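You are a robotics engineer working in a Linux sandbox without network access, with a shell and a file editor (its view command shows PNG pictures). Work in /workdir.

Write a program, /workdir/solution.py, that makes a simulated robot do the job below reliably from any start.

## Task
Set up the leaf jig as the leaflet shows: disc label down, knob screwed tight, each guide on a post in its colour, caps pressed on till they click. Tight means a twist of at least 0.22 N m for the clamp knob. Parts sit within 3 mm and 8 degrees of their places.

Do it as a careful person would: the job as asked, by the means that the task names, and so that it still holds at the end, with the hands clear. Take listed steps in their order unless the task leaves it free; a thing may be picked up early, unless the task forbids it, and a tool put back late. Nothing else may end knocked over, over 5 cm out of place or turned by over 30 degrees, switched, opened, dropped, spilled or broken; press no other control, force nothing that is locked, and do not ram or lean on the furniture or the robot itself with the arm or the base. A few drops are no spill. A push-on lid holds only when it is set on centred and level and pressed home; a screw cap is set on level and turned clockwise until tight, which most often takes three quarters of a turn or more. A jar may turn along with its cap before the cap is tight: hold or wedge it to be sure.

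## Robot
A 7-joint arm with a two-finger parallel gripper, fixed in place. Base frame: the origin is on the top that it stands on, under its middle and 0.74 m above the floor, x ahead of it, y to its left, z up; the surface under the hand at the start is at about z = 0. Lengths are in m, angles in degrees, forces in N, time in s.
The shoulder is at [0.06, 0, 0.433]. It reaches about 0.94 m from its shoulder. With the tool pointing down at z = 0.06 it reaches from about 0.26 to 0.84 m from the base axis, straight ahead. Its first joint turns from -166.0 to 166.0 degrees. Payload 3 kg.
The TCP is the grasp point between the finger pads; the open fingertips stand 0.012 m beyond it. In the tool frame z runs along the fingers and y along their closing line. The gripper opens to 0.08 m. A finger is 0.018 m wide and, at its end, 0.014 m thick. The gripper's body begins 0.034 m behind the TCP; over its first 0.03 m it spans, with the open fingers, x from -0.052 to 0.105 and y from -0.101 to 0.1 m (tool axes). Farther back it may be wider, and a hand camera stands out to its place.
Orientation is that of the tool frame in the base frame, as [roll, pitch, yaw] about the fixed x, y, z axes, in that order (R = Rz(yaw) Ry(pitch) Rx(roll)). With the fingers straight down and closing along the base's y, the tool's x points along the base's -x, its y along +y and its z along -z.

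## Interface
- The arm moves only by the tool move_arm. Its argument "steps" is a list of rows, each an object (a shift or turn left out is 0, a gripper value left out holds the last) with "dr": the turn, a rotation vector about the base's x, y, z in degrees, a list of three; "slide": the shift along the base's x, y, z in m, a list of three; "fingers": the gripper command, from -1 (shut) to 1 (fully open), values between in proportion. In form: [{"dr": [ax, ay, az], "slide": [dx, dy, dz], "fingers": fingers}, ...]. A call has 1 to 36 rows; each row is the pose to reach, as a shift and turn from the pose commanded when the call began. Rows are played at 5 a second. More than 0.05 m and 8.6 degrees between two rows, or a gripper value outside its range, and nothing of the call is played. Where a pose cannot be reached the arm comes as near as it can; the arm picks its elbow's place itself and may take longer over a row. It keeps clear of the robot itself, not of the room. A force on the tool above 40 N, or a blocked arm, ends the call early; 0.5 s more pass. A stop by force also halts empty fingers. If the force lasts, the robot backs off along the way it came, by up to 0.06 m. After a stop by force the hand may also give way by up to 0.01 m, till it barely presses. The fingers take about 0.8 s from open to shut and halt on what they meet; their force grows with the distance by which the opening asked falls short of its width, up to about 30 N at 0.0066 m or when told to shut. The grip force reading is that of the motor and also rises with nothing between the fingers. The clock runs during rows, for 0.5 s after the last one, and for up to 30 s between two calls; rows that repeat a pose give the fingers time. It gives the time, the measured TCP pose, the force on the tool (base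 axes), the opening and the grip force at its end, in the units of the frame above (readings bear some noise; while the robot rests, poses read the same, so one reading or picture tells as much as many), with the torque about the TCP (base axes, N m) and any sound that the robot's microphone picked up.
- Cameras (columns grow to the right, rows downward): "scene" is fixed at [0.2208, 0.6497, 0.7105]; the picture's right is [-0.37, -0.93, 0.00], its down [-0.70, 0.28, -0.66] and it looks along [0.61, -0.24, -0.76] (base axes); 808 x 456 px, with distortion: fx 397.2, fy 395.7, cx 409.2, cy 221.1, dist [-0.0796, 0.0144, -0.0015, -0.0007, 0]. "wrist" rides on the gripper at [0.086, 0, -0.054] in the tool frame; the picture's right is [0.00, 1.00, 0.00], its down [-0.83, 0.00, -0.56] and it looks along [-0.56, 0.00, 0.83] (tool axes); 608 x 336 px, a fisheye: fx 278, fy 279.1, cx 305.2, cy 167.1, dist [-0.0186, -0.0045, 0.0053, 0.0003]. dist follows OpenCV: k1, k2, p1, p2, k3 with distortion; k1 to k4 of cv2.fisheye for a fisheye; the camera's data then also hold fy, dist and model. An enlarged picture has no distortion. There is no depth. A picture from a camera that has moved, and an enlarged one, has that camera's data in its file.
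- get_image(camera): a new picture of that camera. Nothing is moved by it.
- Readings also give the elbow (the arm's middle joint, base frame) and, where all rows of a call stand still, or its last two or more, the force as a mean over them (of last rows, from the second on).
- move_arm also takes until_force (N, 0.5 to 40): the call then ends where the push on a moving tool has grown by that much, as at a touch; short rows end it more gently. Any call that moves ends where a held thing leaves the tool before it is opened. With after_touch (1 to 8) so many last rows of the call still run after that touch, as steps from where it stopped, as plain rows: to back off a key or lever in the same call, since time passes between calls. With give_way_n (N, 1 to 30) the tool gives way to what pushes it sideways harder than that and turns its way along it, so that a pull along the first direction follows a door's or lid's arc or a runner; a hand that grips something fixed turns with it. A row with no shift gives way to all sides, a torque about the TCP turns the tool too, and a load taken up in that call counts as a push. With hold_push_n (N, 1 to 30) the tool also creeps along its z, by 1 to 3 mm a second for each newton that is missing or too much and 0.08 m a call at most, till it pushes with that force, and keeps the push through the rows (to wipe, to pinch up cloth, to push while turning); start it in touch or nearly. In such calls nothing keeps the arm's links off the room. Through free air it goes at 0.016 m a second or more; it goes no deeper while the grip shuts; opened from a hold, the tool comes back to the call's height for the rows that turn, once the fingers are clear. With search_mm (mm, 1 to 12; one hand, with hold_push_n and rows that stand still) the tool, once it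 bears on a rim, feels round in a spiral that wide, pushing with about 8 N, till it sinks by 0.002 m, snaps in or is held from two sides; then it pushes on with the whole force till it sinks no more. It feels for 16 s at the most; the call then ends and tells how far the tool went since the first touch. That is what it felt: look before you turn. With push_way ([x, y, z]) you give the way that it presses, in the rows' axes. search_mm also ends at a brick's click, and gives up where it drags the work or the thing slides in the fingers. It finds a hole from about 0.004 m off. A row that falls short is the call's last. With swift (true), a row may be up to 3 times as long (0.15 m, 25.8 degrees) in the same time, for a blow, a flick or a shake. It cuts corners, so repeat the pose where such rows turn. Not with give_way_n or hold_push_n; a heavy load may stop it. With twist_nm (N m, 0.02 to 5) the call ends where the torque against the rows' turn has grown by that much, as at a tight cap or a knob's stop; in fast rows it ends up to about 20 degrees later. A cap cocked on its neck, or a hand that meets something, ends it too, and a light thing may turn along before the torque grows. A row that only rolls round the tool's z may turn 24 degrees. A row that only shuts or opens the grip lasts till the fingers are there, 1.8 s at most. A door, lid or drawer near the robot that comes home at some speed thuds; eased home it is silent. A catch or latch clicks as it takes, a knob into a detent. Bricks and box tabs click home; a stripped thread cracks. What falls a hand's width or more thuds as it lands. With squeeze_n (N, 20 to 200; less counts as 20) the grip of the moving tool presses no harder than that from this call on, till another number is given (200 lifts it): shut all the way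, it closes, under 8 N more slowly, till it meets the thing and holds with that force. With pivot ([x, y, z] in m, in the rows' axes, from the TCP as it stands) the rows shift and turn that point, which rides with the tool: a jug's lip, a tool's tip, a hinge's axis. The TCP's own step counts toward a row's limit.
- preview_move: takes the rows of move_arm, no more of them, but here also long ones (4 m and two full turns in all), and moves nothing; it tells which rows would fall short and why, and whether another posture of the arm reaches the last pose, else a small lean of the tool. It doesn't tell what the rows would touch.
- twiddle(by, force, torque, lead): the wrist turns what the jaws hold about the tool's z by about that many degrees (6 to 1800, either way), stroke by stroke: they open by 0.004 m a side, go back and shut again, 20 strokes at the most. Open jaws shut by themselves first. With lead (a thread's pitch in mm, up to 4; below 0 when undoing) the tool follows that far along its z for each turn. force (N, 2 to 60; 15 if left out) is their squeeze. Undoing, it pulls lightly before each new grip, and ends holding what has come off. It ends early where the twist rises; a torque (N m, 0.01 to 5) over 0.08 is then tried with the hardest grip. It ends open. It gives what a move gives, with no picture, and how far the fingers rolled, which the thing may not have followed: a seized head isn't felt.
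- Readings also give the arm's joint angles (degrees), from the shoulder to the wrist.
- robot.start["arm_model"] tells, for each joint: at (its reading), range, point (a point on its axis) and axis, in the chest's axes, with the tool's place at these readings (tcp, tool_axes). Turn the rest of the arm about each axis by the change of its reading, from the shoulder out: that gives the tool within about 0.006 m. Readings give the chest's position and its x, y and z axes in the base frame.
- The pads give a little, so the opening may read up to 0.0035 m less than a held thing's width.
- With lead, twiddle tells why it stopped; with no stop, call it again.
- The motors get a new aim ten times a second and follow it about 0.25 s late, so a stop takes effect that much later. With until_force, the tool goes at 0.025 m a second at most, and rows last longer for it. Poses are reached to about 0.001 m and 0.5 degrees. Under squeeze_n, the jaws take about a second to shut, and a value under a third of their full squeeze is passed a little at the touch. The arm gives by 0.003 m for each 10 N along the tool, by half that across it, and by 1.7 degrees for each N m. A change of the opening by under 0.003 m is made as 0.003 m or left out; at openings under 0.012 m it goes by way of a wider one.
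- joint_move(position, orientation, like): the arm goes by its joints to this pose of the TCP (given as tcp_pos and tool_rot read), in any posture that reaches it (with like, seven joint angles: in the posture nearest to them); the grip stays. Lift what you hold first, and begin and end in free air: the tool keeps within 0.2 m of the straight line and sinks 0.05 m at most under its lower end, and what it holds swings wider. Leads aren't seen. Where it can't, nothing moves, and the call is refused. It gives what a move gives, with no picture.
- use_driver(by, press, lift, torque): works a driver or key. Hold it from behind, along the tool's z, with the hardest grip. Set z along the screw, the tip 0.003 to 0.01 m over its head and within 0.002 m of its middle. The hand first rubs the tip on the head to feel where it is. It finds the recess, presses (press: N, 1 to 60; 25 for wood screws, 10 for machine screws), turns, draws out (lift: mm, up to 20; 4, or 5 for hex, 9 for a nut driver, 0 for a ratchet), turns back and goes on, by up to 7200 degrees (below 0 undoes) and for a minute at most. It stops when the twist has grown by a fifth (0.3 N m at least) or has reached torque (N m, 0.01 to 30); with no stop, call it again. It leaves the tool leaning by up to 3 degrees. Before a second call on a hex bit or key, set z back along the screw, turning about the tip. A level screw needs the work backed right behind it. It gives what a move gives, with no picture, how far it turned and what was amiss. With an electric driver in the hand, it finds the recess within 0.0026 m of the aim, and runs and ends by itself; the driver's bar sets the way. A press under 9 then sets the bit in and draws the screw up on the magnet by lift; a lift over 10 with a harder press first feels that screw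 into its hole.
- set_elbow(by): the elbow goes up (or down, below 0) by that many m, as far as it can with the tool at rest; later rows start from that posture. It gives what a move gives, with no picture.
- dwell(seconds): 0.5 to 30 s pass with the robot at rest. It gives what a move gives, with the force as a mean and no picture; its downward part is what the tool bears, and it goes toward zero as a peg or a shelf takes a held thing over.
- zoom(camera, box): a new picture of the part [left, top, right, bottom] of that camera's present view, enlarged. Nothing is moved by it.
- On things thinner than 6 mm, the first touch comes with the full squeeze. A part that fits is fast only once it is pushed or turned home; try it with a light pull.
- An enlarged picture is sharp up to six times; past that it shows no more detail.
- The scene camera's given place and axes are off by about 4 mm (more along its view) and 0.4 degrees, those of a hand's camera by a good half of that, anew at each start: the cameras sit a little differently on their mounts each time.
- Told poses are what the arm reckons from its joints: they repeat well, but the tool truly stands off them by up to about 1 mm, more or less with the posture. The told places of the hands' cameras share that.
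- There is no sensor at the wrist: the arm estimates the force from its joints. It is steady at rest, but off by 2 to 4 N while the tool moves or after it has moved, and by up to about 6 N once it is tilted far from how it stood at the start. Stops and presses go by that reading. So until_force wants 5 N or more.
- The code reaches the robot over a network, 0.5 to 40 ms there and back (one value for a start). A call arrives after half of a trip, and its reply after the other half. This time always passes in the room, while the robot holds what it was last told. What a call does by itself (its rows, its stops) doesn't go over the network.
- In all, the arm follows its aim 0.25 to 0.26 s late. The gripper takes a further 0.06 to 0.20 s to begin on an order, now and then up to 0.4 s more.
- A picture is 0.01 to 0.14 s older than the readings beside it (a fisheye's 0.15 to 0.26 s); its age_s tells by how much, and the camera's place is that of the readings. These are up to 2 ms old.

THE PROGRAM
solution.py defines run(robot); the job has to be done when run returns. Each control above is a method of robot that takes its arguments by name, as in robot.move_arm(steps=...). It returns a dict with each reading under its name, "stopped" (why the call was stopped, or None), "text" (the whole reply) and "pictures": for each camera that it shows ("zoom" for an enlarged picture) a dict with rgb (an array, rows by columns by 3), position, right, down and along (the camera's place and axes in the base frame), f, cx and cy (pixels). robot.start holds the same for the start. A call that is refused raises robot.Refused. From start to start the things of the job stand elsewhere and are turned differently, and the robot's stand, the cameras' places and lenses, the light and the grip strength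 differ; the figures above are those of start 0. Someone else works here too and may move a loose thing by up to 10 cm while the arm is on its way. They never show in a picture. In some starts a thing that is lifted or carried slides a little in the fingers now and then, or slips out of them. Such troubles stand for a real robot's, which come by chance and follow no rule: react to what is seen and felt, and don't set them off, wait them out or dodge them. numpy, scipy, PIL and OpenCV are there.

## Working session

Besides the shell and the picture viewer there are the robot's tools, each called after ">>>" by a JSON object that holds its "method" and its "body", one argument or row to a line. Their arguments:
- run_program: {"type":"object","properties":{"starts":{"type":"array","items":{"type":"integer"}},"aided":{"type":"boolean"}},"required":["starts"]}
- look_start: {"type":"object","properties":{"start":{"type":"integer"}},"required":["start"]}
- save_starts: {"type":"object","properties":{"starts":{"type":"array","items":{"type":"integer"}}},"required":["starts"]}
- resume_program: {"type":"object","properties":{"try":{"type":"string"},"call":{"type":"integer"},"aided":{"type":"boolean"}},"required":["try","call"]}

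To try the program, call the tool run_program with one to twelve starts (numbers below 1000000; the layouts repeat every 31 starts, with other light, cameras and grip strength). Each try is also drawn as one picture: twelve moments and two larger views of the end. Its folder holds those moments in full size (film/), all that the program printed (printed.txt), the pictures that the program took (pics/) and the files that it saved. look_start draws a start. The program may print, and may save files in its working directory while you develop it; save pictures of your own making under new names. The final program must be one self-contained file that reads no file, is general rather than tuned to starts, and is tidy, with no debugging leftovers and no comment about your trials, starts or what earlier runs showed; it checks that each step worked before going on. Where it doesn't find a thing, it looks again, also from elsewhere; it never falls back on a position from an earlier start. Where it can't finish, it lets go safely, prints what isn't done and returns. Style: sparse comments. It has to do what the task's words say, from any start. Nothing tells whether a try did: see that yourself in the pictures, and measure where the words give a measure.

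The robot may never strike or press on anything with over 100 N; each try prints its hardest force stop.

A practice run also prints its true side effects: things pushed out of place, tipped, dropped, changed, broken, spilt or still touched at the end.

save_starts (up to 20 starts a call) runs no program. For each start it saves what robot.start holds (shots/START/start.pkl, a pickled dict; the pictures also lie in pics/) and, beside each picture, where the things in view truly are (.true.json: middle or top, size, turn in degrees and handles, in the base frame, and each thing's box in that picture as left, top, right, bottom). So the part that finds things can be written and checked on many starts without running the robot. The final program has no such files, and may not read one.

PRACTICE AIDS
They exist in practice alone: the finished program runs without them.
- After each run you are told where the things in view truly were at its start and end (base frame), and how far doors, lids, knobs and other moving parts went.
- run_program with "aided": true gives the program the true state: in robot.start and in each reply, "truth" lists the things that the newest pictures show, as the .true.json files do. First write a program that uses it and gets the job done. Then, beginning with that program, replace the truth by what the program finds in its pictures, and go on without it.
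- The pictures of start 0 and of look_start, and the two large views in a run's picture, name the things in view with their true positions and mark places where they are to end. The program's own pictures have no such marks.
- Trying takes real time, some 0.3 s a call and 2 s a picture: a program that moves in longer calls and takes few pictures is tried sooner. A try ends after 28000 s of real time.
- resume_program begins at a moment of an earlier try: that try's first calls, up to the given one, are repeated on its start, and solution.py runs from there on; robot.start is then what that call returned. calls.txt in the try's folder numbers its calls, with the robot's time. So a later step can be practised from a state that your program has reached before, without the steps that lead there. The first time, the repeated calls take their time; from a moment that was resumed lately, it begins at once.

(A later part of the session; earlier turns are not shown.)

```bash
cd /workdir; cat src/50_room.py
```

```text
# ---------------------------------------------------------------- the room

OVERHEAD, ASLANT, LOW = -34, 0, 18
HOVER = 45 * MM


def hover(plan):
    return plan.pose.shifted(-HOVER * plan.way)


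def poses_of(poses):
    return np.array([pose.p for pose in poses]), np.array([pose.R for pose in poses])


class Room:
    """What is known of the table, and the ways in which the arm gets about over it and looks at it."""

    LEVELS = (0.1, 0.12, 0.145, 0.18, 0.22, 0.28, 0.34, 0.42)

    def __init__(self, arm, chain):
        self.arm, self.chain, self.random = arm, chain, np.random.default_rng(0)
        self.carved, self.relief = (Relief(vec(0.35, 0.3, 0), 0.75, 5 * MM) for _ in range(2))
        self.table = self.jig = self.rack = self.leaflet = None
        self.disc_in_rack = False
        self.seated, self.doubts, self.leads = [], [], {kind.name: [] for kind in LOOSE_KINDS}

    @property
    def fixed(self):
        return [(JIG, self.jig)] + [(seat.kind.shape, self.jig @ seat.pose) for seat in self.seated]

    def known_scenes(self):
        scenes = [self.fixed] if self.jig else []
        scenes += [[(LEAFLET, self.leaflet)]] if self.leaflet else []
        scenes += [[(RACK, self.rack)]] if self.rack else []
        return scenes + [[(LABEL, self.rack @ IN_RACK)]] if self.disc_in_rack else scenes

    def redraw(self):
        """Only the leaflet is tall. Off the table there is air near the robot, and farther out there may be a wall."""
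        height = self.carved.height
        if self.leaflet:
            aside = box_distance(self.leaflet.inverse @ self.carved.cells, *bounds(LEAFLET)) > 0.06
            height = np.where(aside, np.minimum(height, CLUTTER), height)
        height = np.where(morph(self.table, cv2.MORPH_DILATE, 11), height, 1)
        height[~morph(self.table, cv2.MORPH_ERODE, 2) & (self.carved.distance(0 * X) < 0.66)] = 0
        self.relief.set(np.where(box_distance(self.relief.cells, *STAND) == 0, STAND[1][2], height))
        for scene in self.known_scenes():
            self.relief.stamp(scene)

    def headroom(self, points, p, R, margin):
        return self.relief.gap(carry(p, R, points), margin).min(1)

    def arm_headroom(self, postures):
        centres, radii = self.chain.spheres(postures)
        return self.relief.gap(centres[:, :, None] + radii[:, None, None] * BALL, 0.02).min((1, 2))

    def postures(self, poses):
        """A posture for each tool pose, and a cost that also counts the room and the way there."""
        postures, cost = self.chain.solve(poses)
        gap = self.arm_headroom(postures)
        cost += np.abs(postures - self.arm.joints).mean(1) / 150 + np.maximum(0, 1 - gap / 0.03)
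        return postures, np.where(gap > 0.005, cost, np.inf)

    def easiest(self, plans):
        """The plan that costs least when the arm's posture is counted too, and that posture at its hover."""
        plans, best = sorted(plans, key=lambda plan: plan.cost), (np.inf, None, None)
        while plans and plans[0].cost + 1 < best[0]:
            batch, plans = plans[:40], plans[40:]
            postures, cost = self.postures([plan.pose for plan in batch])
            postures, reached = self.chain.descend(postures, *poses_of([hover(plan) for plan in batch]), 10)
            cost = np.where(reached & (self.chain.clearance(postures) > 0.01), cost, np.inf) + [p.cost for p in batch]
            best = min(best, (cost.min(), batch[cost.argmin()], postures[cost.argmin()]), key=lambda item: item[0])
        return best[1:]

    def routes(self, goal, posture):
        """Ways up, across by the joints and down again, the low and direct ones first."""
        chain, detours = self.chain, np.vstack([0.05 * Z, 0.12 * towards(np.arange(0, 360, 60))])
        ends, rising = [self.arm.aim, goal], np.ones(2, bool)
        stops = chain.descend(np.array([self.arm.joints, posture]), *poses_of(ends), 12)[0]
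        least = np.minimum(0.02, chain.clearance(stops) - 2 * MM)
        for level in self.LEVELS:
            lifted = [end.shifted(max(0, level - end.p[2]) * Z) for end in ends]
            raised, reached = chain.descend(stops, *poses_of(lifted), 12)
            rising &= reached & (chain.clearance(raised) > least)
            ends = [up if rises else end for end, up, rises in zip(ends, lifted, rising)]
            stops = np.where(rising[:, None], raised, stops)
            yield level, ends, stops
            for between in (stops.mean(0), *stops):
                vias = np.tile(between, (len(detours), 1))
                p, R = chain.forward(vias)[:2]
                vias, reached = chain.descend(vias, p + detours + max(0, level - p[0, 2]) * Z, R, 12)
                yield from ((level, ends, [stops[0], via, stops[1]]) for via in vias[reached])

    def leeway(self, stops):
        path, outline = np.linspace(stops[:-1], stops[1:], 40).reshape(-1, 7), self.arm.outline
        (p, R), own = self.chain.forward(path)[:2], self.chain.clearance(path)
        return min(self.headroom(outline, p, R, 0.02).min(), self.arm_headroom(path).min(),
                   carry(p, R, outline)[..., 2].min() - 0.045, own.min() + 0.01 - min(0, own[0]))

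    def swing(self, goal, posture):
        """Goes by the joints; if the robot refuses that, the tool is led along the same way."""
        arm = self.arm
        try:
            arm.jump(goal, posture)
        except arm.robot.Refused:
            for pose in [*self.chain.poses(np.linspace(arm.joints, posture, 6))[1:-1], goal]:
                arm.go(pose)

    def try_travel(self, goal, posture):
        """Goes by a route that is both clear and low; stays and says so if there is none."""
        arm, best, route = self.arm, -np.inf, None
        for level, ends, stops in self.routes(goal, posture):
            price = level * (0.12 if arm.held else 0.03) + len(stops) * 2 * MM
            if 0.02 - price > best:
                gap = self.leeway(stops)
                if gap > 0 and min(gap, 0.02) - price > best:
                    best, route = min(gap, 0.02) - price, (ends, stops)
            elif len(stops) == 2:
                break
        if route is None:
            return False
        ends, stops = route
        path = np.vstack([np.linspace(a, b, 2 + int(np.abs(b - a).max() / 90))[1:] for a, b in zip(stops, stops[1:])])
        arm.go(ends[0])
        for pose, via in zip([*self.chain.poses(path)[:-1], ends[1]], path):
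            self.swing(pose, via)
        arm.go(goal, **({"until_force": 12} if goal.p[2] < CLUTTER else {}))
        return True

    def travel(self, goal, posture):
        if not self.try_travel(goal, posture):
            raise Trouble("there is no clear way")

    def visit(self, point, leans, facing=None):
        """Takes the camera to one viewpoint on a point for each lean, from sides that differ."""
        mount, yaws = self.arm.eye.mount, np.arange(0, 360, 30) + self.random.uniform(0, 30)
        options = np.array(list(product(yaws, set(leans), (0.25, 0.33, 0.42))))
        R = tool_down(options[:, 0], options[:, 1])
        ways = -R @ mount.R[:, 2]
        p = point + ways * options[:, 2:] - R @ mount.p
        poses = [Pose(*pair) for pair in zip(p, R)]
        sight = point + ways[:, None] * np.linspace(0.035, 0.2, 24)[:, None]
        postures, cost = self.postures(poses)
        cost += 4 * options[:, 2] + (self.relief.gap(sight, 0) < 0).sum(1)
        cost[(self.headroom(self.arm.outline, p, R, 0.03) < 0.03) | (p[:, 2] < 0.15)] = np.inf
        if facing is not None:
            cost[ways @ facing < 0.3] = np.inf
        for lean in leans:
            wish = cost + 4 * (options[:, 1] != lean)
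            best = next((k for k in np.argsort(wish)[:5]
                         if np.isfinite(wish[k]) and self.try_travel(poses[k], postures[k])), None)
            if best is None:
                raise Trouble("there is no room to look")
            yield
            cost += 5 * np.maximum(0, 1 - angle(ways, ways[best]) / 65) ** 2

    def unwind(self):
        """Frees the arm from the mast: outwards, on past it, upright, and down again at the front."""
        arm = self.arm
        arm.go(arm.aim.shifted(0.2 * unit(flat(arm.aim.p - self.chain.shoulder))))
        past = arm.joints + vec(55, 0, 0, 0, 0, 0, 0)
        upright = vec(past[0], 0, past[2], 40, *past[4:])
        for stop in (past, upright, vec(45, 0, 0, 40, 0, 50, 0), vec(45, -20, 0, 130, 0, 50, 0)):
            path = np.linspace(arm.joints, stop, 4)[1:]
            for pose, posture in zip(self.chain.poses(path), path):
                arm.jump(pose, posture)

    def survey(self):
        """Pictures of the whole table, taken from above all that may stand on it."""
        arm, views, level, self.doubts = self.arm, [], 0.34, []
        if self.chain.hooks_mast(arm.joints):
            self.unwind()
        arm.go(arm.aim.shifted(max(0, level - arm.aim.p[2]) * Z))
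        bearings = np.arange(-30, 101, 26) + (0 if self.table is None else self.random.uniform(-10, 10))
        for side in (-1, 1):
            poses = [Pose(flat(self.chain.shoulder) + 0.43 * towards(bearing) + level * Z,
                          tool_down(bearing + 105 * side, -12)) for bearing in bearings[::-side]]
            for pose, posture, cost in zip(poses, *self.chain.solve(poses)):
                if np.isfinite(cost) and self.try_travel(pose, posture):
                    views.append(arm.wide())
        if not views:
            raise Trouble("there is no way to look over the table")
        arm.eye.balance(views)
        self.carved.set(np.full(self.carved.height.shape, TALL))
        for view in views:
            self.carved.carve(view)
        green = np.argwhere(morph(self.carved.height == 0, cv2.MORPH_OPEN, 4))[:, ::-1].astype(np.int32)
        if len(green) < 100:
            raise Trouble("the table wasn't seen")
        self.table = cv2.fillConvexPoly(np.zeros(self.carved.height.shape, np.uint8), cv2.convexHull(green), 1) > 0
        self.redraw()
        return views

    def on_table(self, point, margin=0.0):
        around = flat(point) + margin * towards(np.arange(0, 360, 45))
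        return self.table[self.relief.index(around)].all() and box_distance(around, *STAND).min() > 0

    def gather_leads(self, view):
        for kind in LOOSE_KINDS:
            self.leads[kind.name] = [lead for lead in self.leads[kind.name] if not view.shows_bare(lead[0], 14)]
            self.leads[kind.name] += [lead for lead in view.blobs(kind, self.fixed) if self.on_table(lead[0])]

    def glance(self):
        view = self.arm.wide()
        self.carved.carve(view)
        self.gather_leads(view)
        self.redraw()
        return view

    def forget(self, point, radius):
        """Gives up what was known of the free space near a point, for new views to carve it."""
        near = self.carved.distance(point) < radius
        self.carved.set(np.where(near, np.maximum(self.carved.height, 0.055), self.carved.height))

    def best_lead(self, kind):
        """The likeliest place of a loose part of that kind, or None."""
        if not self.leads[kind.name]:
            return None
        places, likeness = (np.array(column) for column in zip(*self.leads[kind.name]))
        votes = likeness * np.minimum((norm(places[:, None] - places) < 0.018).sum(1), 3)
        for name, place in self.doubts:
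            votes[(name == kind.name) & (norm(flat(places - place)) < 0.025)] *= 0.1
        return places[votes.argmax()] if votes.max() > 0.08 else None

    def lead_near(self, kind, point):
        """The likeliest place of such a part within a hand's width of a point, else that point."""
        near = [(likeness - 15 * norm(flat(place - point)), place) for place, likeness in self.leads[kind.name]]
        return max([(-0.2, point), *near], key=lambda lead: lead[0])[1]

    def suspect(self, kind, place):
        self.leads[kind.name].append((vec(*place[:2], LEAD_LEVEL), 4.0))

    def drop_leads(self, point):
        for name, leads in self.leads.items():
            self.leads[name] = [lead for lead in leads if norm(flat(lead[0] - point)) > 0.035]

    def find_leaflet(self, views):
        guess = max((scan(view, LEAFLET_PROBES, range(0, 360, 4), 8 * MM) for view in views), key=lambda f: f.score)
        front = guess.pose @ (0.09 * X)
        near = sorted(views, key=lambda view: angle(view.camera.R[:, 2], front - view.camera.p))[:4]
        found = fit(LEAFLET, guess.pose, near, [15, 15, 0.1, 0.01, 0.01, 5], (16, 10, 6, 3))
        self.leaflet = found.pose if guess.score > 0.7 else None
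        self.redraw()

    def hunches(self, views, probes, yaws):
        """Up to three places on the table that match the probes, with the view that showed each."""
        found = []
        for guess, view in sorted(((scan(view, probes, yaws), view) for view in views), key=lambda g: -g[0].score):
            if self.on_table(guess.pose.p) and all(norm(guess.pose.p - pose.p) > 0.04 for pose, _ in found):
                found.append((guess.pose, view))
        return found[:3]

    def find_jig(self, views):
        """Finds the jig, and by it the camera's true place on the hand."""
        eye = self.arm.eye
        for pose, _ in self.hunches(views, JIG_PROBES, range(0, 180, 6)):
            middle, mount = pose.p + 0.025 * Z, eye.mount
            close = [self.arm.zoom(middle, 0.12) for _ in self.visit(middle, [OVERHEAD] + [ASLANT] * 4 + [LOW])]
            pose = fit(JIG, pose, close, [10, 10, 0.01, 0.01, 0.01, 10], (10, 6, 4)).pose

            def sightings(x):
                return [Sighting(view, view.hand @ mount.nudged(x, mount.p), JIG, pose.nudged(x[6:], pose.p),
                                 view.carried) for view in close]

            x, score, _ = refine(sightings, [2, 2, 2, 0.3, 0.3, 0.3, 5, 5, 0.3, 0.01, 0.01, 3], (6, 4, 2, 1, 0.7))
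            if score > 0.5:
                eye.mount, self.jig = mount.nudged(x, mount.p), pose.nudged(x[6:], pose.p)
                return self.redraw()
        raise Trouble("the jig wasn't found")

    def follow_jig(self, views):
        """Lays the jig on new views, and gives how far it turns out to have moved."""
        def refit(pose):
            return fit(JIG, pose, views, [5, 5, 0.01, 0.01, 0.01, 4], (7, 4, 2, 1, 0.7), self.fixed[1:])

        found = refit(self.jig)
        if found.score < 0.5:
            yaw = heading(self.jig.R[:, 0])
            found = refit(scan(self.arm.wide(), JIG_PROBES, yaw + np.arange(-88, 90, 4)).pose)
        if found.score < 0.5:
            raise Trouble("the jig is out of sight")
        moved = norm(found.pose @ (POST_RADIUS * X) - self.jig @ (POST_RADIUS * X))
        self.jig = found.pose
        self.redraw()
        return moved

    def fit_rack(self, pose, views):
        found = fit(LABEL, pose @ IN_RACK, views, [6, 8, 1.5, 0.01, 2, 8], (10, 6, 3, 2, 1), [(RACK, pose)], pose.R)
        return Fit(found.pose @ IN_RACK.inverse, found.score)

    def find_disc(self, views):
        """Finds the disc in its rack, with x out of the label."""
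        for pose, view in self.hunches(views, DISC_PROBES, range(0, 360, 8)):
            if (view.camera.p - pose.p) @ pose.R[:, 0] < 0:
                pose = pose.turned(turn(Z, 180), pose.p)
            middle = pose @ IN_RACK.p
            close = []
            for _ in self.visit(middle, [ASLANT, LOW, ASLANT], pose.R[:, 0]):
                self.glance()
                close.append(self.arm.zoom(middle, 0.09))
            found = self.fit_rack(pose, close)
            if found.score > 0.5:
                self.rack, self.disc_in_rack = found.pose, True
                return self.redraw()
        raise Trouble("the disc wasn't found in its rack")

    def free_spots(self, near):
        """Places on the bare table with room all round, the best first."""
        room = ndimage.distance_transform_edt(self.table & (self.relief.height == 0)) * self.relief.step
        cost = (np.maximum(0, 0.11 - room) * 12 + self.relief.distance(near)
                + 3 * np.abs(self.relief.distance(self.chain.shoulder) - 0.5))
        cost, spots = np.where(room > 0.05, cost, np.inf), []
        while len(spots) < 4 and np.isfinite(cost.min()):
            spots.append(self.relief.cells.reshape(-1, 3)[cost.argmin()])
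            cost[self.relief.distance(spots[-1]) < 0.06] = np.inf
        return spots
```

```bash
cd /workdir; cat src/60_grasp.py
```

```text
# ---------------------------------------------------------------- grasps

Grasp = namedtuple("Grasp", "pose way width opening in_hand cost")
Drag = namedtuple("Drag", "pose way shift cost")
LEANS = np.arange(-45, 28, 4)


def slant(in_hand):
    """The angle between a held part's axis and the fingers."""
    return angle(in_hand.R[:, 2], -Z)


def landing_tilts(in_hand):
    """How far from upright a held part is at each lean that the hand can take on the table."""
    return angle(tool_down(0, LEANS) @ in_hand.R[:, 2], Z)


def fits_seat(in_hand):
    return slant(in_hand) < 8


def grasp_frames(kind, pose):
    """For each grip and lean: the tool's axes if the pads lay flat on the part, its true axes, and the way in."""
    for grip in kind.grips:
        across = pose.R @ grip.across
        roll = 90 - angle(across, Z)
        if abs(roll) > 42:
            continue
        down = unit(across * across[2] - Z)
        upright = np.column_stack([np.cross(across, down), across, down])
        axis = -pose.R[:, 2] @ upright
        for ease in [0] + [np.clip(roll, -12, 12)] * int(abs(roll) > 6):
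            eased = upright @ turn(X, ease)
            for lean in [np.degrees(np.arctan2(-axis[0], axis[2])), *np.arange(-45, 31, 7.5)]:
                if abs(lean) < 50:
                    yield grip, upright @ turn(Y, -lean), eased @ turn(Y, -lean), eased[:, 2], abs(ease), abs(lean)


def surroundings(kind, pose, views, room):
    """A fine map of what stands round a part, without the part itself."""
    local = Relief(pose.p, 0.06, MM)
    for view in views:
        local.carve(view)
    floor = 0 if (pose @ corners(kind.shape))[:, 2].min() < BOARD / 2 else BOARD
    eyes = [pose.p + 20 * Z, min((view.camera.p for view in views), key=lambda eye: angle(eye - pose.p, Z))]
    hidden = [first_hit([(kind.shape, pose)], eye, (local.cells + floor * Z - eye).reshape(-1, 3))[1] for eye in eyes]
    own = morph((np.max(hidden, axis=0) >= 0).reshape(local.height.shape), cv2.MORPH_DILATE, 2.5)
    height = np.minimum(local.height, -room.relief.gap(local.cells, 5 * MM))
    height = np.where(own, np.minimum(height, floor), height)
    overhang = cv2.dilate(height * (height > 0.07), disk(7))
    local.set(np.maximum(height, overhang))
    for scene in room.known_scenes():
        local.stamp(scene)
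    return local


def gaps(points, local, room, margin):
    return np.where(local.holds(points), local.gap(points, margin), room.relief.gap(points, margin))


def crowding(points, local, room, margins):
    """A cost for each set of points by the widest (side, top) margin that it keeps, infinite if it keeps none."""
    cost = np.zeros(len(points))
    for (side, top), price in zip(margins, (np.inf, 1.0, 0.3)):
        live = np.isfinite(cost)
        cost[live] += np.where(gaps(points[live], local, room, side * MM).min(1) < top * MM, price, 0)
    return cost


def plan_grasps(kind, pose, local, room):
    """The clear grasps on a part, with a cost mostly for the regrasps that each would leave."""
    if kind.is_round and angle(pose.R[:, 2], Z) % 178 > 2:
        level = unit(np.cross(Z, pose.R[:, 2]))
        pose = Pose(pose.p, np.column_stack([level, np.cross(pose.R[:, 2], level), pose.R[:, 2]]))
    grasps = []
    variants = np.array(list(product(kind.depths, (0, -3.5, 3.5, -6, 6), (7, 4, 2.5)))) * MM
    offsets = variants[:, 1:2] * X - variants[:, :1] * Z
    habit = np.array([sum(c) for c in product(kind.depths.values(), (0, 0.7, 0.7, 1.8, 1.8), (0, 0.3, 0.9))])
    for grip, flush, R, way, ease, lean in grasp_frames(kind, pose):
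        middle, openings = pose @ grip.middle, grip.width + 2 * variants[:, 2]
        p = middle + offsets @ R.T
        shut, hand = (p[:, None] + points @ R.T for points in (finger_points(grip.width + MM), HAND_POINTS))
        tips = shut + np.sign(finger_points(MM)[:, 1:2]) * R[:, 1] * variants[:, None, 2:]
        cost = (habit + ease / 12 + (lean / 45) ** 2 + crowding(shut, local, room, [(0, 0.5)])
                + crowding(np.hstack([tips, tips - 0.015 * way]), local, room, [(1, 0.8), (3, 1.2), (5, 1.5)])
                + crowding(np.hstack([hand, hand - HOVER * way]), local, room, [(8, 3), (15, 6), (25, 10)]))
        if not kind.is_round:
            on_part = pose.inverse @ np.hstack([tips, middle + (np.hstack([shut, hand]) - middle) @ R @ flush.T])
            cost[((on_part[..., 0] > 10.4 * MM) & (on_part[..., 2] < 2.2 * MM)).any(1)] = np.inf
        k = cost.argmin()
        if np.isfinite(cost[k]):
            in_hand = Pose(middle + flush @ offsets[k], flush).inverse @ pose
            regrasps = np.interp(landing_tilts(in_hand).min(), (0, 15, 30, 55, 105, 125, 180),
                                 (1, 1.03, 1.3, 2, 2.05, 2.6, 3))
            cost[k] += slant(in_hand) / 8 if fits_seat(in_hand) else 5 * regrasps
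            grasps.append(Grasp(Pose(p[k], R), way, grip.width, openings[k], in_hand, cost[k]))
    return grasps


def touches(kind, pose):
    """Poses in which the tips of the shut fingers rest on the part, with where they touch and a cost for leaning."""
    own, fingers = Relief(pose.p, 0.08, MM), finger_points(0)
    own.set(np.nan_to_num(own.surface([(kind.shape, pose)]), nan=-1))
    tips = fingers[:, 2] == fingers[:, 2].max()
    for spot, yaw, lean, roll in product(pose @ kind.spots, range(0, 360, 15), range(-45, 37, 9), (0, -20, 20)):
        R = tool_down(yaw, lean) @ turn(X, roll)
        p = spot - R @ vec(8.8 * np.sign(lean), 14.4 * np.sign(roll), 12) * MM
        lift = -own.gap(p + fingers[tips] @ R.T, MM).min() * Z
        if own.gap(p + lift + fingers[~tips] @ R.T, 2 * MM).min() > MM:
            yield Pose(p + lift, R), spot + lift, abs(lean) / 45 + abs(roll) / 10


def plan_drags(kind, pose, local, room):
    """Ways to slide a part along under the fingertips, with a cost for how hard it would then be to take."""
    body, middle = pose @ corners(kind.shape), flat(pose @ kind.grips[0].middle)
    shifts = (vec(20, 40, 70)[:, None, None] * MM * towards(np.arange(0, 360, 20))).reshape(-1, 1, 3)

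    def swept(points):
        return np.hstack([points + share * shifts for share in np.linspace(0, 1, 9)])

    def remoteness(points):
        return np.maximum(0, np.abs(norm(flat(points - room.chain.shoulder)) - 0.5) - 0.22)

    open_hand = np.vstack([finger_points(kind.grips[0].width + 0.012), HAND_POINTS])
    blocked = [np.isinf(crowding(middle + (body[:, 2].min() + 0.015) * Z + open_hand @ R.T + shifts, local, room,
                                 [(4, 0.5)])) for R in tool_down(np.arange(0, 360, 15))]
    steady = np.abs(gaps(flat(body) + shifts, local, room, 0) + body[:, 2].min()).max(1) < BOARD / 2
    ends = middle + shifts[:, 0]
    cost = (4 * np.mean(blocked, axis=0) + crowding(swept(body), local, room, [(0, -2.5)]) + 6 * norm(shifts[:, 0])
            + 60 * remoteness(ends) + 1.5 * ~steady + [0 if room.on_table(end, 0.04) else np.inf for end in ends])
    best, feet = np.argsort(cost)[:36], body[body[:, 2] < body[:, 2].min() + 1.5 * MM]
    shifts, cost, drags = shifts[best], cost[best], []
    for touch, contact, leaning in touches(kind, pose):
        footing = ((feet - contact) @ unit(shifts[:, 0]).T).max(0) / max(contact[2] - feet[0, 2], 0.01)
        total = (cost + leaning + 5 * np.clip(0.8 - footing, 0, 0.5)
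                 + crowding(swept(touch @ finger_points(0)), local, room, [(1, 0), (3, 1)])
                 + crowding(swept(touch @ HAND_POINTS), local, room, [(8, 3), (15, 6), (25, 10)]))
        total[remoteness(touch.p + shifts[:, 0]) > max(0.05, remoteness(touch.p))] = np.inf
        if np.isfinite(total.min()):
            drags.append(Drag(touch, -Z, shifts[total.argmin(), 0], total.min()))
    return drags
```

```bash
cd /workdir; cat src/70_job.py
```

```text
# ---------------------------------------------------------------- the job

class Job:
    def __init__(self, robot):
        self.robot, self.arm, self.chain = robot, Arm(robot), Chain(robot.start)
        self.room = Room(self.arm, self.chain)
        self.attempts, self.failed_fits = [], 0
        self.pending, self.secured, self.disc_release = None, False, None
        self.faults = (Trouble, robot.Refused, ValueError, IndexError)

    def open_seats(self, seats):
        return [seat for seat in seats if seat not in self.room.seated]

    def persist(self, step, seats):
        """Repeats a step until these seats are filled, as long as each is filled within a fair number of tries."""
        while count := len(self.open_seats(seats)):
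            tries = 0
            while len(self.open_seats(seats)) == count:
                if tries > 40:
                    raise Trouble("too many tries failed")
                try:
                    tries += 1
                    step()
                except self.faults as trouble:
                    tries += 2
                    print(f"Trying again: {trouble}")
                    self.back_off()

    def back_off(self):
        arm = self.arm
        arm.rest()
        if arm.lost_hold:
            self.room.suspect(arm.held.kind, arm.pose.p)
            arm.held = None
        if arm.pose.p[2] < 0.11:
            arm.line(arm.aim.shifted((0.12 - arm.pose.p[2]) * Z), 0.01)

    def get_bearings(self):
        room = self.room
        views = room.survey()
        room.find_leaflet(views)
        if room.jig is None:
            room.find_jig(views)
        for view in views:
            room.gather_leads(view)
        return views

    # ------------------------------------------------------------ taking parts

    def examine(self, kind, lead):
        """Close views of what lies at a lead or next to it, none if all is bare there; and that place."""
        room, views = self.room, []
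        for _ in room.visit(lead, [OVERHEAD, ASLANT, ASLANT]):
            if not views:
                room.forget(lead, 0.1)
                room.drop_leads(lead)
            wide = room.glance()
            if not views:
                lead = room.lead_near(kind, lead)
                if wide.shows_bare(lead, 16):
                    break
            views.append(self.arm.zoom(lead, 0.06))
        return views, lead

    def find(self, kind):
        """A loose part of this kind, with the close views that show it."""
        room = self.room
        taken = [room.jig @ seat.pose.p for seat in room.seated if seat.kind is kind]
        while (lead := room.best_lead(kind)) is not None:
            room.doubts.append((kind.name, lead))
            views, lead = self.examine(kind, lead)
            pose = recognise(kind, views, lead, room.fixed)
            if pose and all(norm(flat(pose.p - place)) > 5 * MM for place in taken):
                room.doubts.pop()
                return pose, views
        self.get_bearings()
        raise Trouble(f"no {kind.name} was found")

    def plan(self, kind, pose, views):
        """A grasp on the part, or a drag if there is none or grasps keep failing there; and the posture for it."""
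        room, local = self.room, surroundings(kind, pose, views, self.room)
        attempts = [old for old in self.attempts if norm(old.p - pose.p) < 0.05]
        for planner in (plan_drags, plan_grasps) if len(attempts) % 3 == 2 else (plan_grasps, plan_drags):
            plan, posture = room.easiest(
                plan._replace(cost=plan.cost + 2 * sum(norm(plan.pose.turn_to(old)) < 25 for old in attempts))
                for plan in planner(kind, pose, local, room))
            if plan:
                return plan, posture
        room.doubts.append((kind.name, pose.p))
        raise Trouble(f"there is no clear way to the {kind.name}")

    def drag(self, drag):
        """The arm's give turns a little too much depth into a light press."""
        arm = self.arm
        arm.go(drag.pose.shifted(0.012 * Z))
        arm.line(drag.pose.shifted(-2.5 * MM * Z), 3 * MM, until_force=20)
        if arm.reply["stopped"]:
            raise Trouble("the fingers met something before the part")
        arm.line(drag.pose.shifted(drag.shift - 2.5 * MM * Z), 4 * MM, until_force=15)
        arm.rise(0.03)

    def close_on(self, kind, grasp):
        """Goes in by touch from the hover, and shuts the fingers if nothing was in the way."""
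        arm = self.arm
        if not arm.reaches(grasp.pose):
            raise Trouble(f"the {kind.name} is out of reach that way")
        arm.go(hover(grasp))
        if not arm.feel(grasp.pose) and (norm(arm.pose.p - grasp.pose.p) > 2 * MM or arm.load > 12):
            raise Trouble(f"the fingers met something on the way to the {kind.name}")
        arm.fingers(0, 0)
        if abs(arm.width - grasp.width + MM) > 3 * MM or arm.load > 25:
            arm.fingers(grasp.opening)
            raise Trouble(f"the fingers didn't close on the {kind.name}")
        arm.held, self.failed_fits = Held(kind, grasp.in_hand, arm.width), 0

    def pick(self, kind):
        """Takes a loose part of this kind, or drags it to where it can be taken."""
        arm, room = self.arm, self.room
        pose, views = self.find(kind)
        plan, posture = self.plan(kind, pose, views)
        self.attempts.append(plan.pose)
        arm.fingers(plan.opening if isinstance(plan, Grasp) else 0)
        room.travel(hover(plan), posture)
        view = arm.zoom(pose @ corners(kind.shape).mean(0), 0.05)
        now = fit(kind.shape, pose, [view], [2, 2, 0.2, 0.5, 0.5, 2], (3, 2, 1, 0.7), room.fixed)
        room.drop_leads(pose.p)
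        room.suspect(kind, pose.p)
        if now.score < 0.25 or norm(now.pose.p - pose.p) > 3 * MM:
            raise Trouble(f"the {kind.name} is no longer where it was")
        plan = plan._replace(pose=plan.pose.shifted(now.pose.p - pose.p))
        if isinstance(plan, Drag):
            self.drag(plan)
            room.drop_leads(pose.p)
            return room.suspect(kind, pose.p + 0.8 * plan.shift)
        self.close_on(kind, plan)
        self.attempts.pop()
        room.drop_leads(pose.p)
        arm.go(arm.aim.shifted(-HOVER * plan.way), 0.01)
        self.check_hold(arm.zoom(arm.pose.p, 0.05))

    def check_hold(self, view):
        """Measures how the part lies in the fingers, and gives how far it has slid."""
        arm = self.arm
        kind, before, _ = arm.held
        if arm.lost_hold:
            raise Trouble(f"the {kind.name} slipped out")
        view.carried = view.carried[:1]
        found = Fit(None, 0.0)
        for slide, tilt in product((0, 8), (0, -12, 12, -25, 25)):
            guess = arm.pose @ before.nudged(vec(0, 0, slide, 0, tilt, 0), before @ kind.grips[0].middle)
            trial = fit(kind.shape, guess, [view], [2, 0.4, 2, 1, 3, 1 + 9 * kind.is_round], (5, 3, 2, 1, 0.7),
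                        self.room.fixed, arm.pose.R)
            found = trial if trial.score > found.score + 0.25 else found
            if found.score > 0.7:
                break
        if found.score > 0.5:
            arm.held = arm.held._replace(pose=arm.pose.inverse @ found.pose)
        view.carried = arm.carried
        return norm(arm.held.pose.p - before.p)

    def let_go(self):
        arm = self.arm
        arm.fingers(*(arm.width + vec(4, 8, 14) * MM))
        arm.held = None

    def set_down(self):
        """Puts the held part on a free patch of the table, as near upright as the hand can lean."""
        arm, room = self.arm, self.room
        kind = arm.held.kind
        for spot in room.free_spots((arm.pose.p + room.jig.p) / 2):
            order = np.argsort(landing_tilts(arm.held.pose) + np.abs(LEANS) / 8)
            R = np.array([tool_down(yaw, lean) for lean in LEANS[order] for yaw in range(0, 360, 30)])
            solid = np.vstack([arm.held.pose @ corners(kind.shape), finger_points(arm.width)])
            p = spot - (solid @ R[:, 2].T).min(0)[:, None] * Z
            clear = np.flatnonzero(room.headroom(HAND_POINTS, p, R, 0.02) > 4 * MM)[:24]
            if len(clear) == 0:
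                continue
            poses = [Pose(p[k], R[k]) for k in clear]
            postures, cost = room.postures(poses)
            best = (cost + clear // 12).argmin()
            if np.isinf(cost[best]) or not room.try_travel(poses[best].shifted(0.07 * Z), postures[best]):
                continue
            view = room.glance()
            patch = spot + grid(range(-30, 31, 3), range(-30, 31, 3), [0])
            shown = view.sample(view.unhidden, patch) > 0
            if (view.sample(view.masks["green"], patch[shown]) == 0).sum() > 20:
                room.forget(spot, 0.04)
                room.redraw()
                continue
            arm.go(poses[best].shifted(0.02 * Z))
            arm.feel(poses[best].shifted(-0.5 * MM * Z))
            self.let_go()
            arm.rise(0.07)
            room.forget(spot, 0.04)
            room.redraw()
            room.suspect(kind, spot)
            return
        raise Trouble(f"there is no room to set the {kind.name} down")

    # ------------------------------------------------------------ seating parts

    def hover_over(self, seats):
        """Brings the held part just above the best of these seats; gives the seat and the tool's pose at it."""
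        arm, room = self.arm, self.room
        kind = arm.held.kind
        options = [(seat, seat.pose @ standing(0 * Z, yaw)) for seat in seats
                   for yaw in (range(0, 360, 20) if kind.is_round else [0])]
        poses = [room.jig @ place @ arm.held.pose.inverse for _, place in options]
        postures, cost = room.postures(poses)
        p, R = poses_of(poses)
        cost += sum(room.headroom(HAND_POINTS, p, R, margin) < 5 * MM for margin in (0.005, 0.01, 0.02, 0.03))
        cost += 0.5 * angle(R[:, :, 0], p - room.jig.p) / 180 * (kind is not KNOB)
        if np.isinf(cost.min()):
            raise Trouble(f"the {kind.name}'s seat is out of reach")
        (seat, place), posture = options[cost.argmin()], postures[cost.argmin()]
        above = place.shifted((kind.entry + 0.025) * Z)
        room.travel(room.jig @ above @ arm.held.pose.inverse, posture)
        for _ in range(3):
            view = arm.zoom(arm.pose @ (0.04 * Z), 0.1)
            moved = self.check_hold(view) + room.follow_jig([view])
            if not fits_seat(arm.held.pose):
                raise Trouble(f"the {kind.name} has turned in the fingers")
            if moved < 4 * MM:
                return seat, room.jig @ place @ arm.held.pose.inverse
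            arm.go(room.jig @ above @ arm.held.pose.inverse)
        raise Trouble("the jig or the part keeps moving")

    def lower(self, seats):
        """Lowers the held part on to a seat by touch, pushes a cap till it clicks, and lets go."""
        arm, kind = self.arm, self.arm.held.kind
        self.failed_fits += 1
        seat, home = self.hover_over(seats)
        arm.go(home.shifted((kind.entry + 4 * MM) * Z), 0.01)
        arm.feel(home.shifted(-1.5 * MM * Z))
        started, clicked = home.p[2] + (8 if kind is KNOB else 5 if kind is CAP else 1.5) * MM, arm.clicked
        if kind is CAP:
            clicked = clicked or arm.press(25)
        elif arm.pose.p[2] > started:
            arm.press(8)
        if not clicked and arm.pose.p[2] > started:
            raise Trouble(f"the {kind.name} didn't go on")
        self.pending, self.secured = seat, clicked or kind in GUIDES.values()
        self.let_go()
        if kind is KNOB:
            self.tighten()
        arm.rise(0.05)

    def twist(self, by, torque):
        """Squares the fingers up round the knob's head and turns it; tells whether the twist rose to the torque."""
        arm = self.arm
        arm.fingers(0.046)
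        arm.go(Pose(vec(*self.room.jig.p[:2], arm.aim.p[2]), tool_down(heading(arm.pose.R[:, 0]))), 0.005)
        arm.note(self.robot.twiddle(by=by, lead=1, torque=torque))
        return "torque asked for" in arm.reply["text"]

    def tighten(self):
        """Screws the knob down until the twist rises, and then pulls it up harder, as that reading is unsteady."""
        self.secured = any(self.twist(720, 0.3) for _ in range(6))
        if self.secured:
            self.twist(120, 0.5)
        self.arm.fingers(0.05)

    def reach_down_to(self, point):
        """Brings the upright tool to the hover over a point of the jig, and gives its pose at that point."""
        poses = [Pose(point, tool_down(yaw)) for yaw in range(0, 360, 20)]
        postures, cost = self.room.postures(poses)
        cost += sum(self.room.headroom(HAND_POINTS, *poses_of(poses), margin) < 5 * MM for margin in (0.01, 0.03))
        self.room.travel(poses[cost.argmin()].shifted(HOVER * Z), postures[cost.argmin()])
        return poses[cost.argmin()]

    def screw_again(self, foot):
        self.arm.fingers(0.05)
        if not self.arm.feel(self.reach_down_to(foot + 29 * MM * Z)):
            raise Trouble("the fingers met something on the way to the knob")
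        if self.secured:
            self.arm.note(self.robot.twiddle(by=-360, lead=-1))
        self.tighten()
        self.arm.rise(0.05)

    def press_again(self, foot, height):
        """Presses on the cap's top with the fingers shut, and once more as hard as the arm may if it doesn't click."""
        arm = self.arm
        arm.fingers(0)
        touch = self.reach_down_to(foot + 26.5 * MM * Z)
        arm.feel(touch.shifted(2 * MM * Z))
        for force in (33, 40):
            arm.line(touch.shifted(-(height + 0.015) * Z), MM, until_force=force)
            if arm.clicked:
                break
        self.secured = True
        arm.rise(0.05)

    def height_over(self, seat):
        """How far above its seat the pictures show the part, or None if they don't show it square on its axis."""
        arm, room, kind = self.arm, self.room, seat.kind
        middle = room.jig @ (0.04 * Z)
        views = [arm.zoom(middle, 0.115) for _ in room.visit(room.jig @ seat.pose.p, [ASLANT, ASLANT])]
        room.follow_jig(views)
        place, slack = room.jig @ seat.pose, [2, 2, 3, 2, 2, 25 if kind.is_round else 4]
        found = max((fit(kind.shape, place.shifted(lift * Z), views, slack, (4, 2.5, 1.5, 1), room.fixed)
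                     for lift in np.arange(0, kind.entry, 5 * MM)), key=lambda f: f.score)
        off = found.pose.p - place.p
        label_up = kind is DISC and any(view.sample(view.masks["bluish"], place @ ring(56.4, 0.6)).mean() > 0.3
                                        for view in views)
        square_on = norm(flat(off)) < 2.5 * MM and alike(kind, found.pose.R, place.R, 7)
        return off[2] if found.score > 0.45 and square_on and not label_up else None

    def finish(self):
        """Looks at the part that was last let go on the jig, and books it or works on it again."""
        room, seat = self.room, self.pending
        height = self.height_over(seat)
        place = room.jig @ seat.pose.p
        if height is not None and height < 2 * MM and self.secured:
            self.pending = None
            room.seated.append(seat)
            room.drop_leads(place)
            room.redraw()
        elif height is not None and seat.kind is KNOB:
            self.screw_again(place + height * Z)
        elif height is not None and seat.kind is CAP:
            self.press_again(place + height * Z, height)
        else:
            self.pending = None
            if seat.kind is not DISC:
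                room.suspect(seat.kind, place)
            raise Trouble(f"not seen in place: {seat.name}")

    def mount_part(self, seats):
        held, seats = self.arm.held, self.open_seats(seats)
        if held and fits_seat(held.pose) and self.failed_fits < 2:
            self.lower([seat for seat in seats if seat.kind is held.kind])
        elif held:
            self.set_down()
        elif self.pending:
            self.finish()
        else:
            self.pick(seats[0].kind)

    # ------------------------------------------------------------ the disc

    def pick_disc(self):
        arm, room = self.arm, self.room
        holds = [Pose(IN_RACK.p + 54.5 * MM * Z, tool_down(yaw)).inverse @ IN_RACK for yaw in (90, -90)]
        poses = [room.rack @ IN_RACK @ hold.inverse for hold in holds]
        postures, cost = room.postures(poses)
        cost += [self.disc_approach(hold)[0] for hold in holds]
        if np.isinf(cost.min()):
            raise Trouble("the disc is out of reach")
        hold, front = holds[cost.argmin()], room.rack.R[:, 0]
        arm.fingers(0.03)
        room.travel(poses[cost.argmin()].shifted(HOVER * Z + 0.07 * front), postures[cost.argmin()])
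        found = room.fit_rack(room.rack, [arm.zoom(room.rack @ IN_RACK.p, 0.09)])
        if found.score < 0.4 or norm(found.pose.p - room.rack.p) > 5 * MM:
            room.rack, room.disc_in_rack = None, False
            raise Trouble("the disc is no longer where it was")
        self.close_on(DISC, Grasp(room.rack @ IN_RACK @ hold.inverse, -Z, 1.2 * MM, 0.03, hold, 0))
        arm.rise(0.04, 0.008)
        near = room.carved.distance(room.rack.p) < 0.07
        room.carved.set(np.where(near, np.minimum(room.carved.height, 0.046), room.carved.height))
        room.disc_in_rack = False
        room.redraw()

    def disc_approach(self, hold):
        """The best pose to hang the disc over the spindle from, with the fingers 30 degrees below level."""
        room, poses = self.room, []
        up = np.sign(hold.R[1, 2])
        for yaw in heading(room.jig.R[:, 0]) + np.add.outer(np.arange(45, 360, 90), np.arange(-20, 21, 10)).ravel():
            R = turn(Z, yaw) @ turn(Y, 120) @ turn(Z, 90 * -up)
            poses.append(Pose(room.jig.p + 1.5 * MM * towards(yaw) + 48.5 * MM * Z - R @ hold.p, R))
        postures, cost = room.postures(poses)
        p, R = poses_of(poses)
        for margin, price in ((0.005, 20), (0.015, 2), (0.03, 1)):
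            cost += price * (room.headroom(HAND_POINTS, p, R, margin) < 3 * MM)
        cost += np.tile([0.6, 0.2, 0, 0.2, 0.6], 4)
        return cost.min(), poses[cost.argmin()], postures[cost.argmin()]

    def check_disc_hold(self):
        """Reads how deep the disc sits off where its rim crosses the dark side of the pads; gives how far it slid."""
        arm, depths = self.arm, np.arange(-5.5, 11, 0.25)
        view = arm.zoom(arm.pose @ (vec(9, 0, 3) * MM), 0.018)
        rim, pads = (view.sample(view.smooth[..., 0], arm.pose @ grid([8.8], ys, depths)).reshape(len(ys), -1)
                     for ys in (np.linspace(-0.5, 0.5, 7), [-4, 4]))
        rim, dark = rim.mean(0), np.median(pads)
        if rim[-8:].mean() < 1.3 * dark:
            arm.held = None
            raise Trouble("the disc slipped out")
        crossing = depths[np.cumsum(rim - 0.75 * dark - 0.25 * rim[-8:].mean()).argmin()]
        before = arm.held.pose
        arm.held = arm.held._replace(pose=Pose((crossing + 59.35) * MM * Z, before.R))
        return norm(arm.held.pose.p - before.p)

    def place_disc(self):
        """Hangs the disc on the spindle, and lets it tip flat by opening the fingers slowly."""
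        arm, room = self.arm, self.room
        self.check_disc_hold()
        cost, home, posture = self.disc_approach(arm.held.pose)
        if cost > 20:
            raise Trouble("there is no room to bring the disc to the jig")
        room.travel(home.shifted(0.06 * Z), posture)
        middle = home @ arm.held.pose.p - room.jig.p
        room.follow_jig([arm.wide()])
        self.check_disc_hold()
        home = Pose(room.jig.p + middle - home.R @ arm.held.pose.p, home.R)
        arm.go(home.shifted(0.025 * Z))
        arm.feel(home)
        if self.check_disc_hold() > 2 * MM or norm(arm.pose.p - home.p) > 3 * MM:
            raise Trouble("the disc didn't go over the spindle")
        self.disc_release = Grasp(home, home.R[:, 2], 1.2 * MM, 0.03, arm.held.pose, 0), posture
        for width in (0.03, 0.055, 0.08):
            arm.fingers(*np.linspace(arm.width + 4 * MM, width, 5))
        arm.held, self.pending, self.secured = None, DISC_SEAT, True
        arm.go(arm.aim.shifted(-0.03 * unit(flat(home.R[:, 2]))), 0.005)
        arm.rise(0.08)

    def retake_disc(self):
        """Shuts the fingers again where they let go, in case the disc has stayed aslant on the spindle."""
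        grasp, posture = self.disc_release
        self.pending = DISC_SEAT
        self.arm.fingers(grasp.opening)
        self.room.travel(hover(grasp), posture)
        self.close_on(DISC, grasp)
        self.arm.rise(0.05, 0.005)

    def mount_disc(self):
        if self.arm.held:
            self.place_disc()
        elif self.pending:
            self.finish()
        elif self.disc_release:
            self.retake_disc()
        elif self.room.disc_in_rack:
            self.pick_disc()
        else:
            self.room.find_disc(self.get_bearings())

    def work(self):
        self.persist(self.mount_disc, [DISC_SEAT])
        for seats in ([KNOB_SEAT], GUIDE_SEATS, CAP_SEATS):
            self.persist(lambda: self.mount_part(seats), seats)

    def give_up(self):
        """Puts down what is held, on a free patch or else right below, and takes the hand clear."""
        arm = self.arm
        if arm.held:
            with suppress(*self.faults):
                self.set_down()
        if arm.held:
            arm.feel(arm.aim.shifted(-arm.aim.p[2] * Z))
            self.let_go()
        self.back_off()


def run(robot):
    job = Job(robot)
    try:
        job.work()
    except job.faults as trouble:
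        print(f"Stopped: {trouble}")
        with suppress(*job.faults):
            job.give_up()
    left = job.open_seats([DISC_SEAT, KNOB_SEAT, *GUIDE_SEATS, *CAP_SEATS])
    print("Not done: " + "; ".join(seat.name for seat in left) if left else "The leaf jig is set up.")
```

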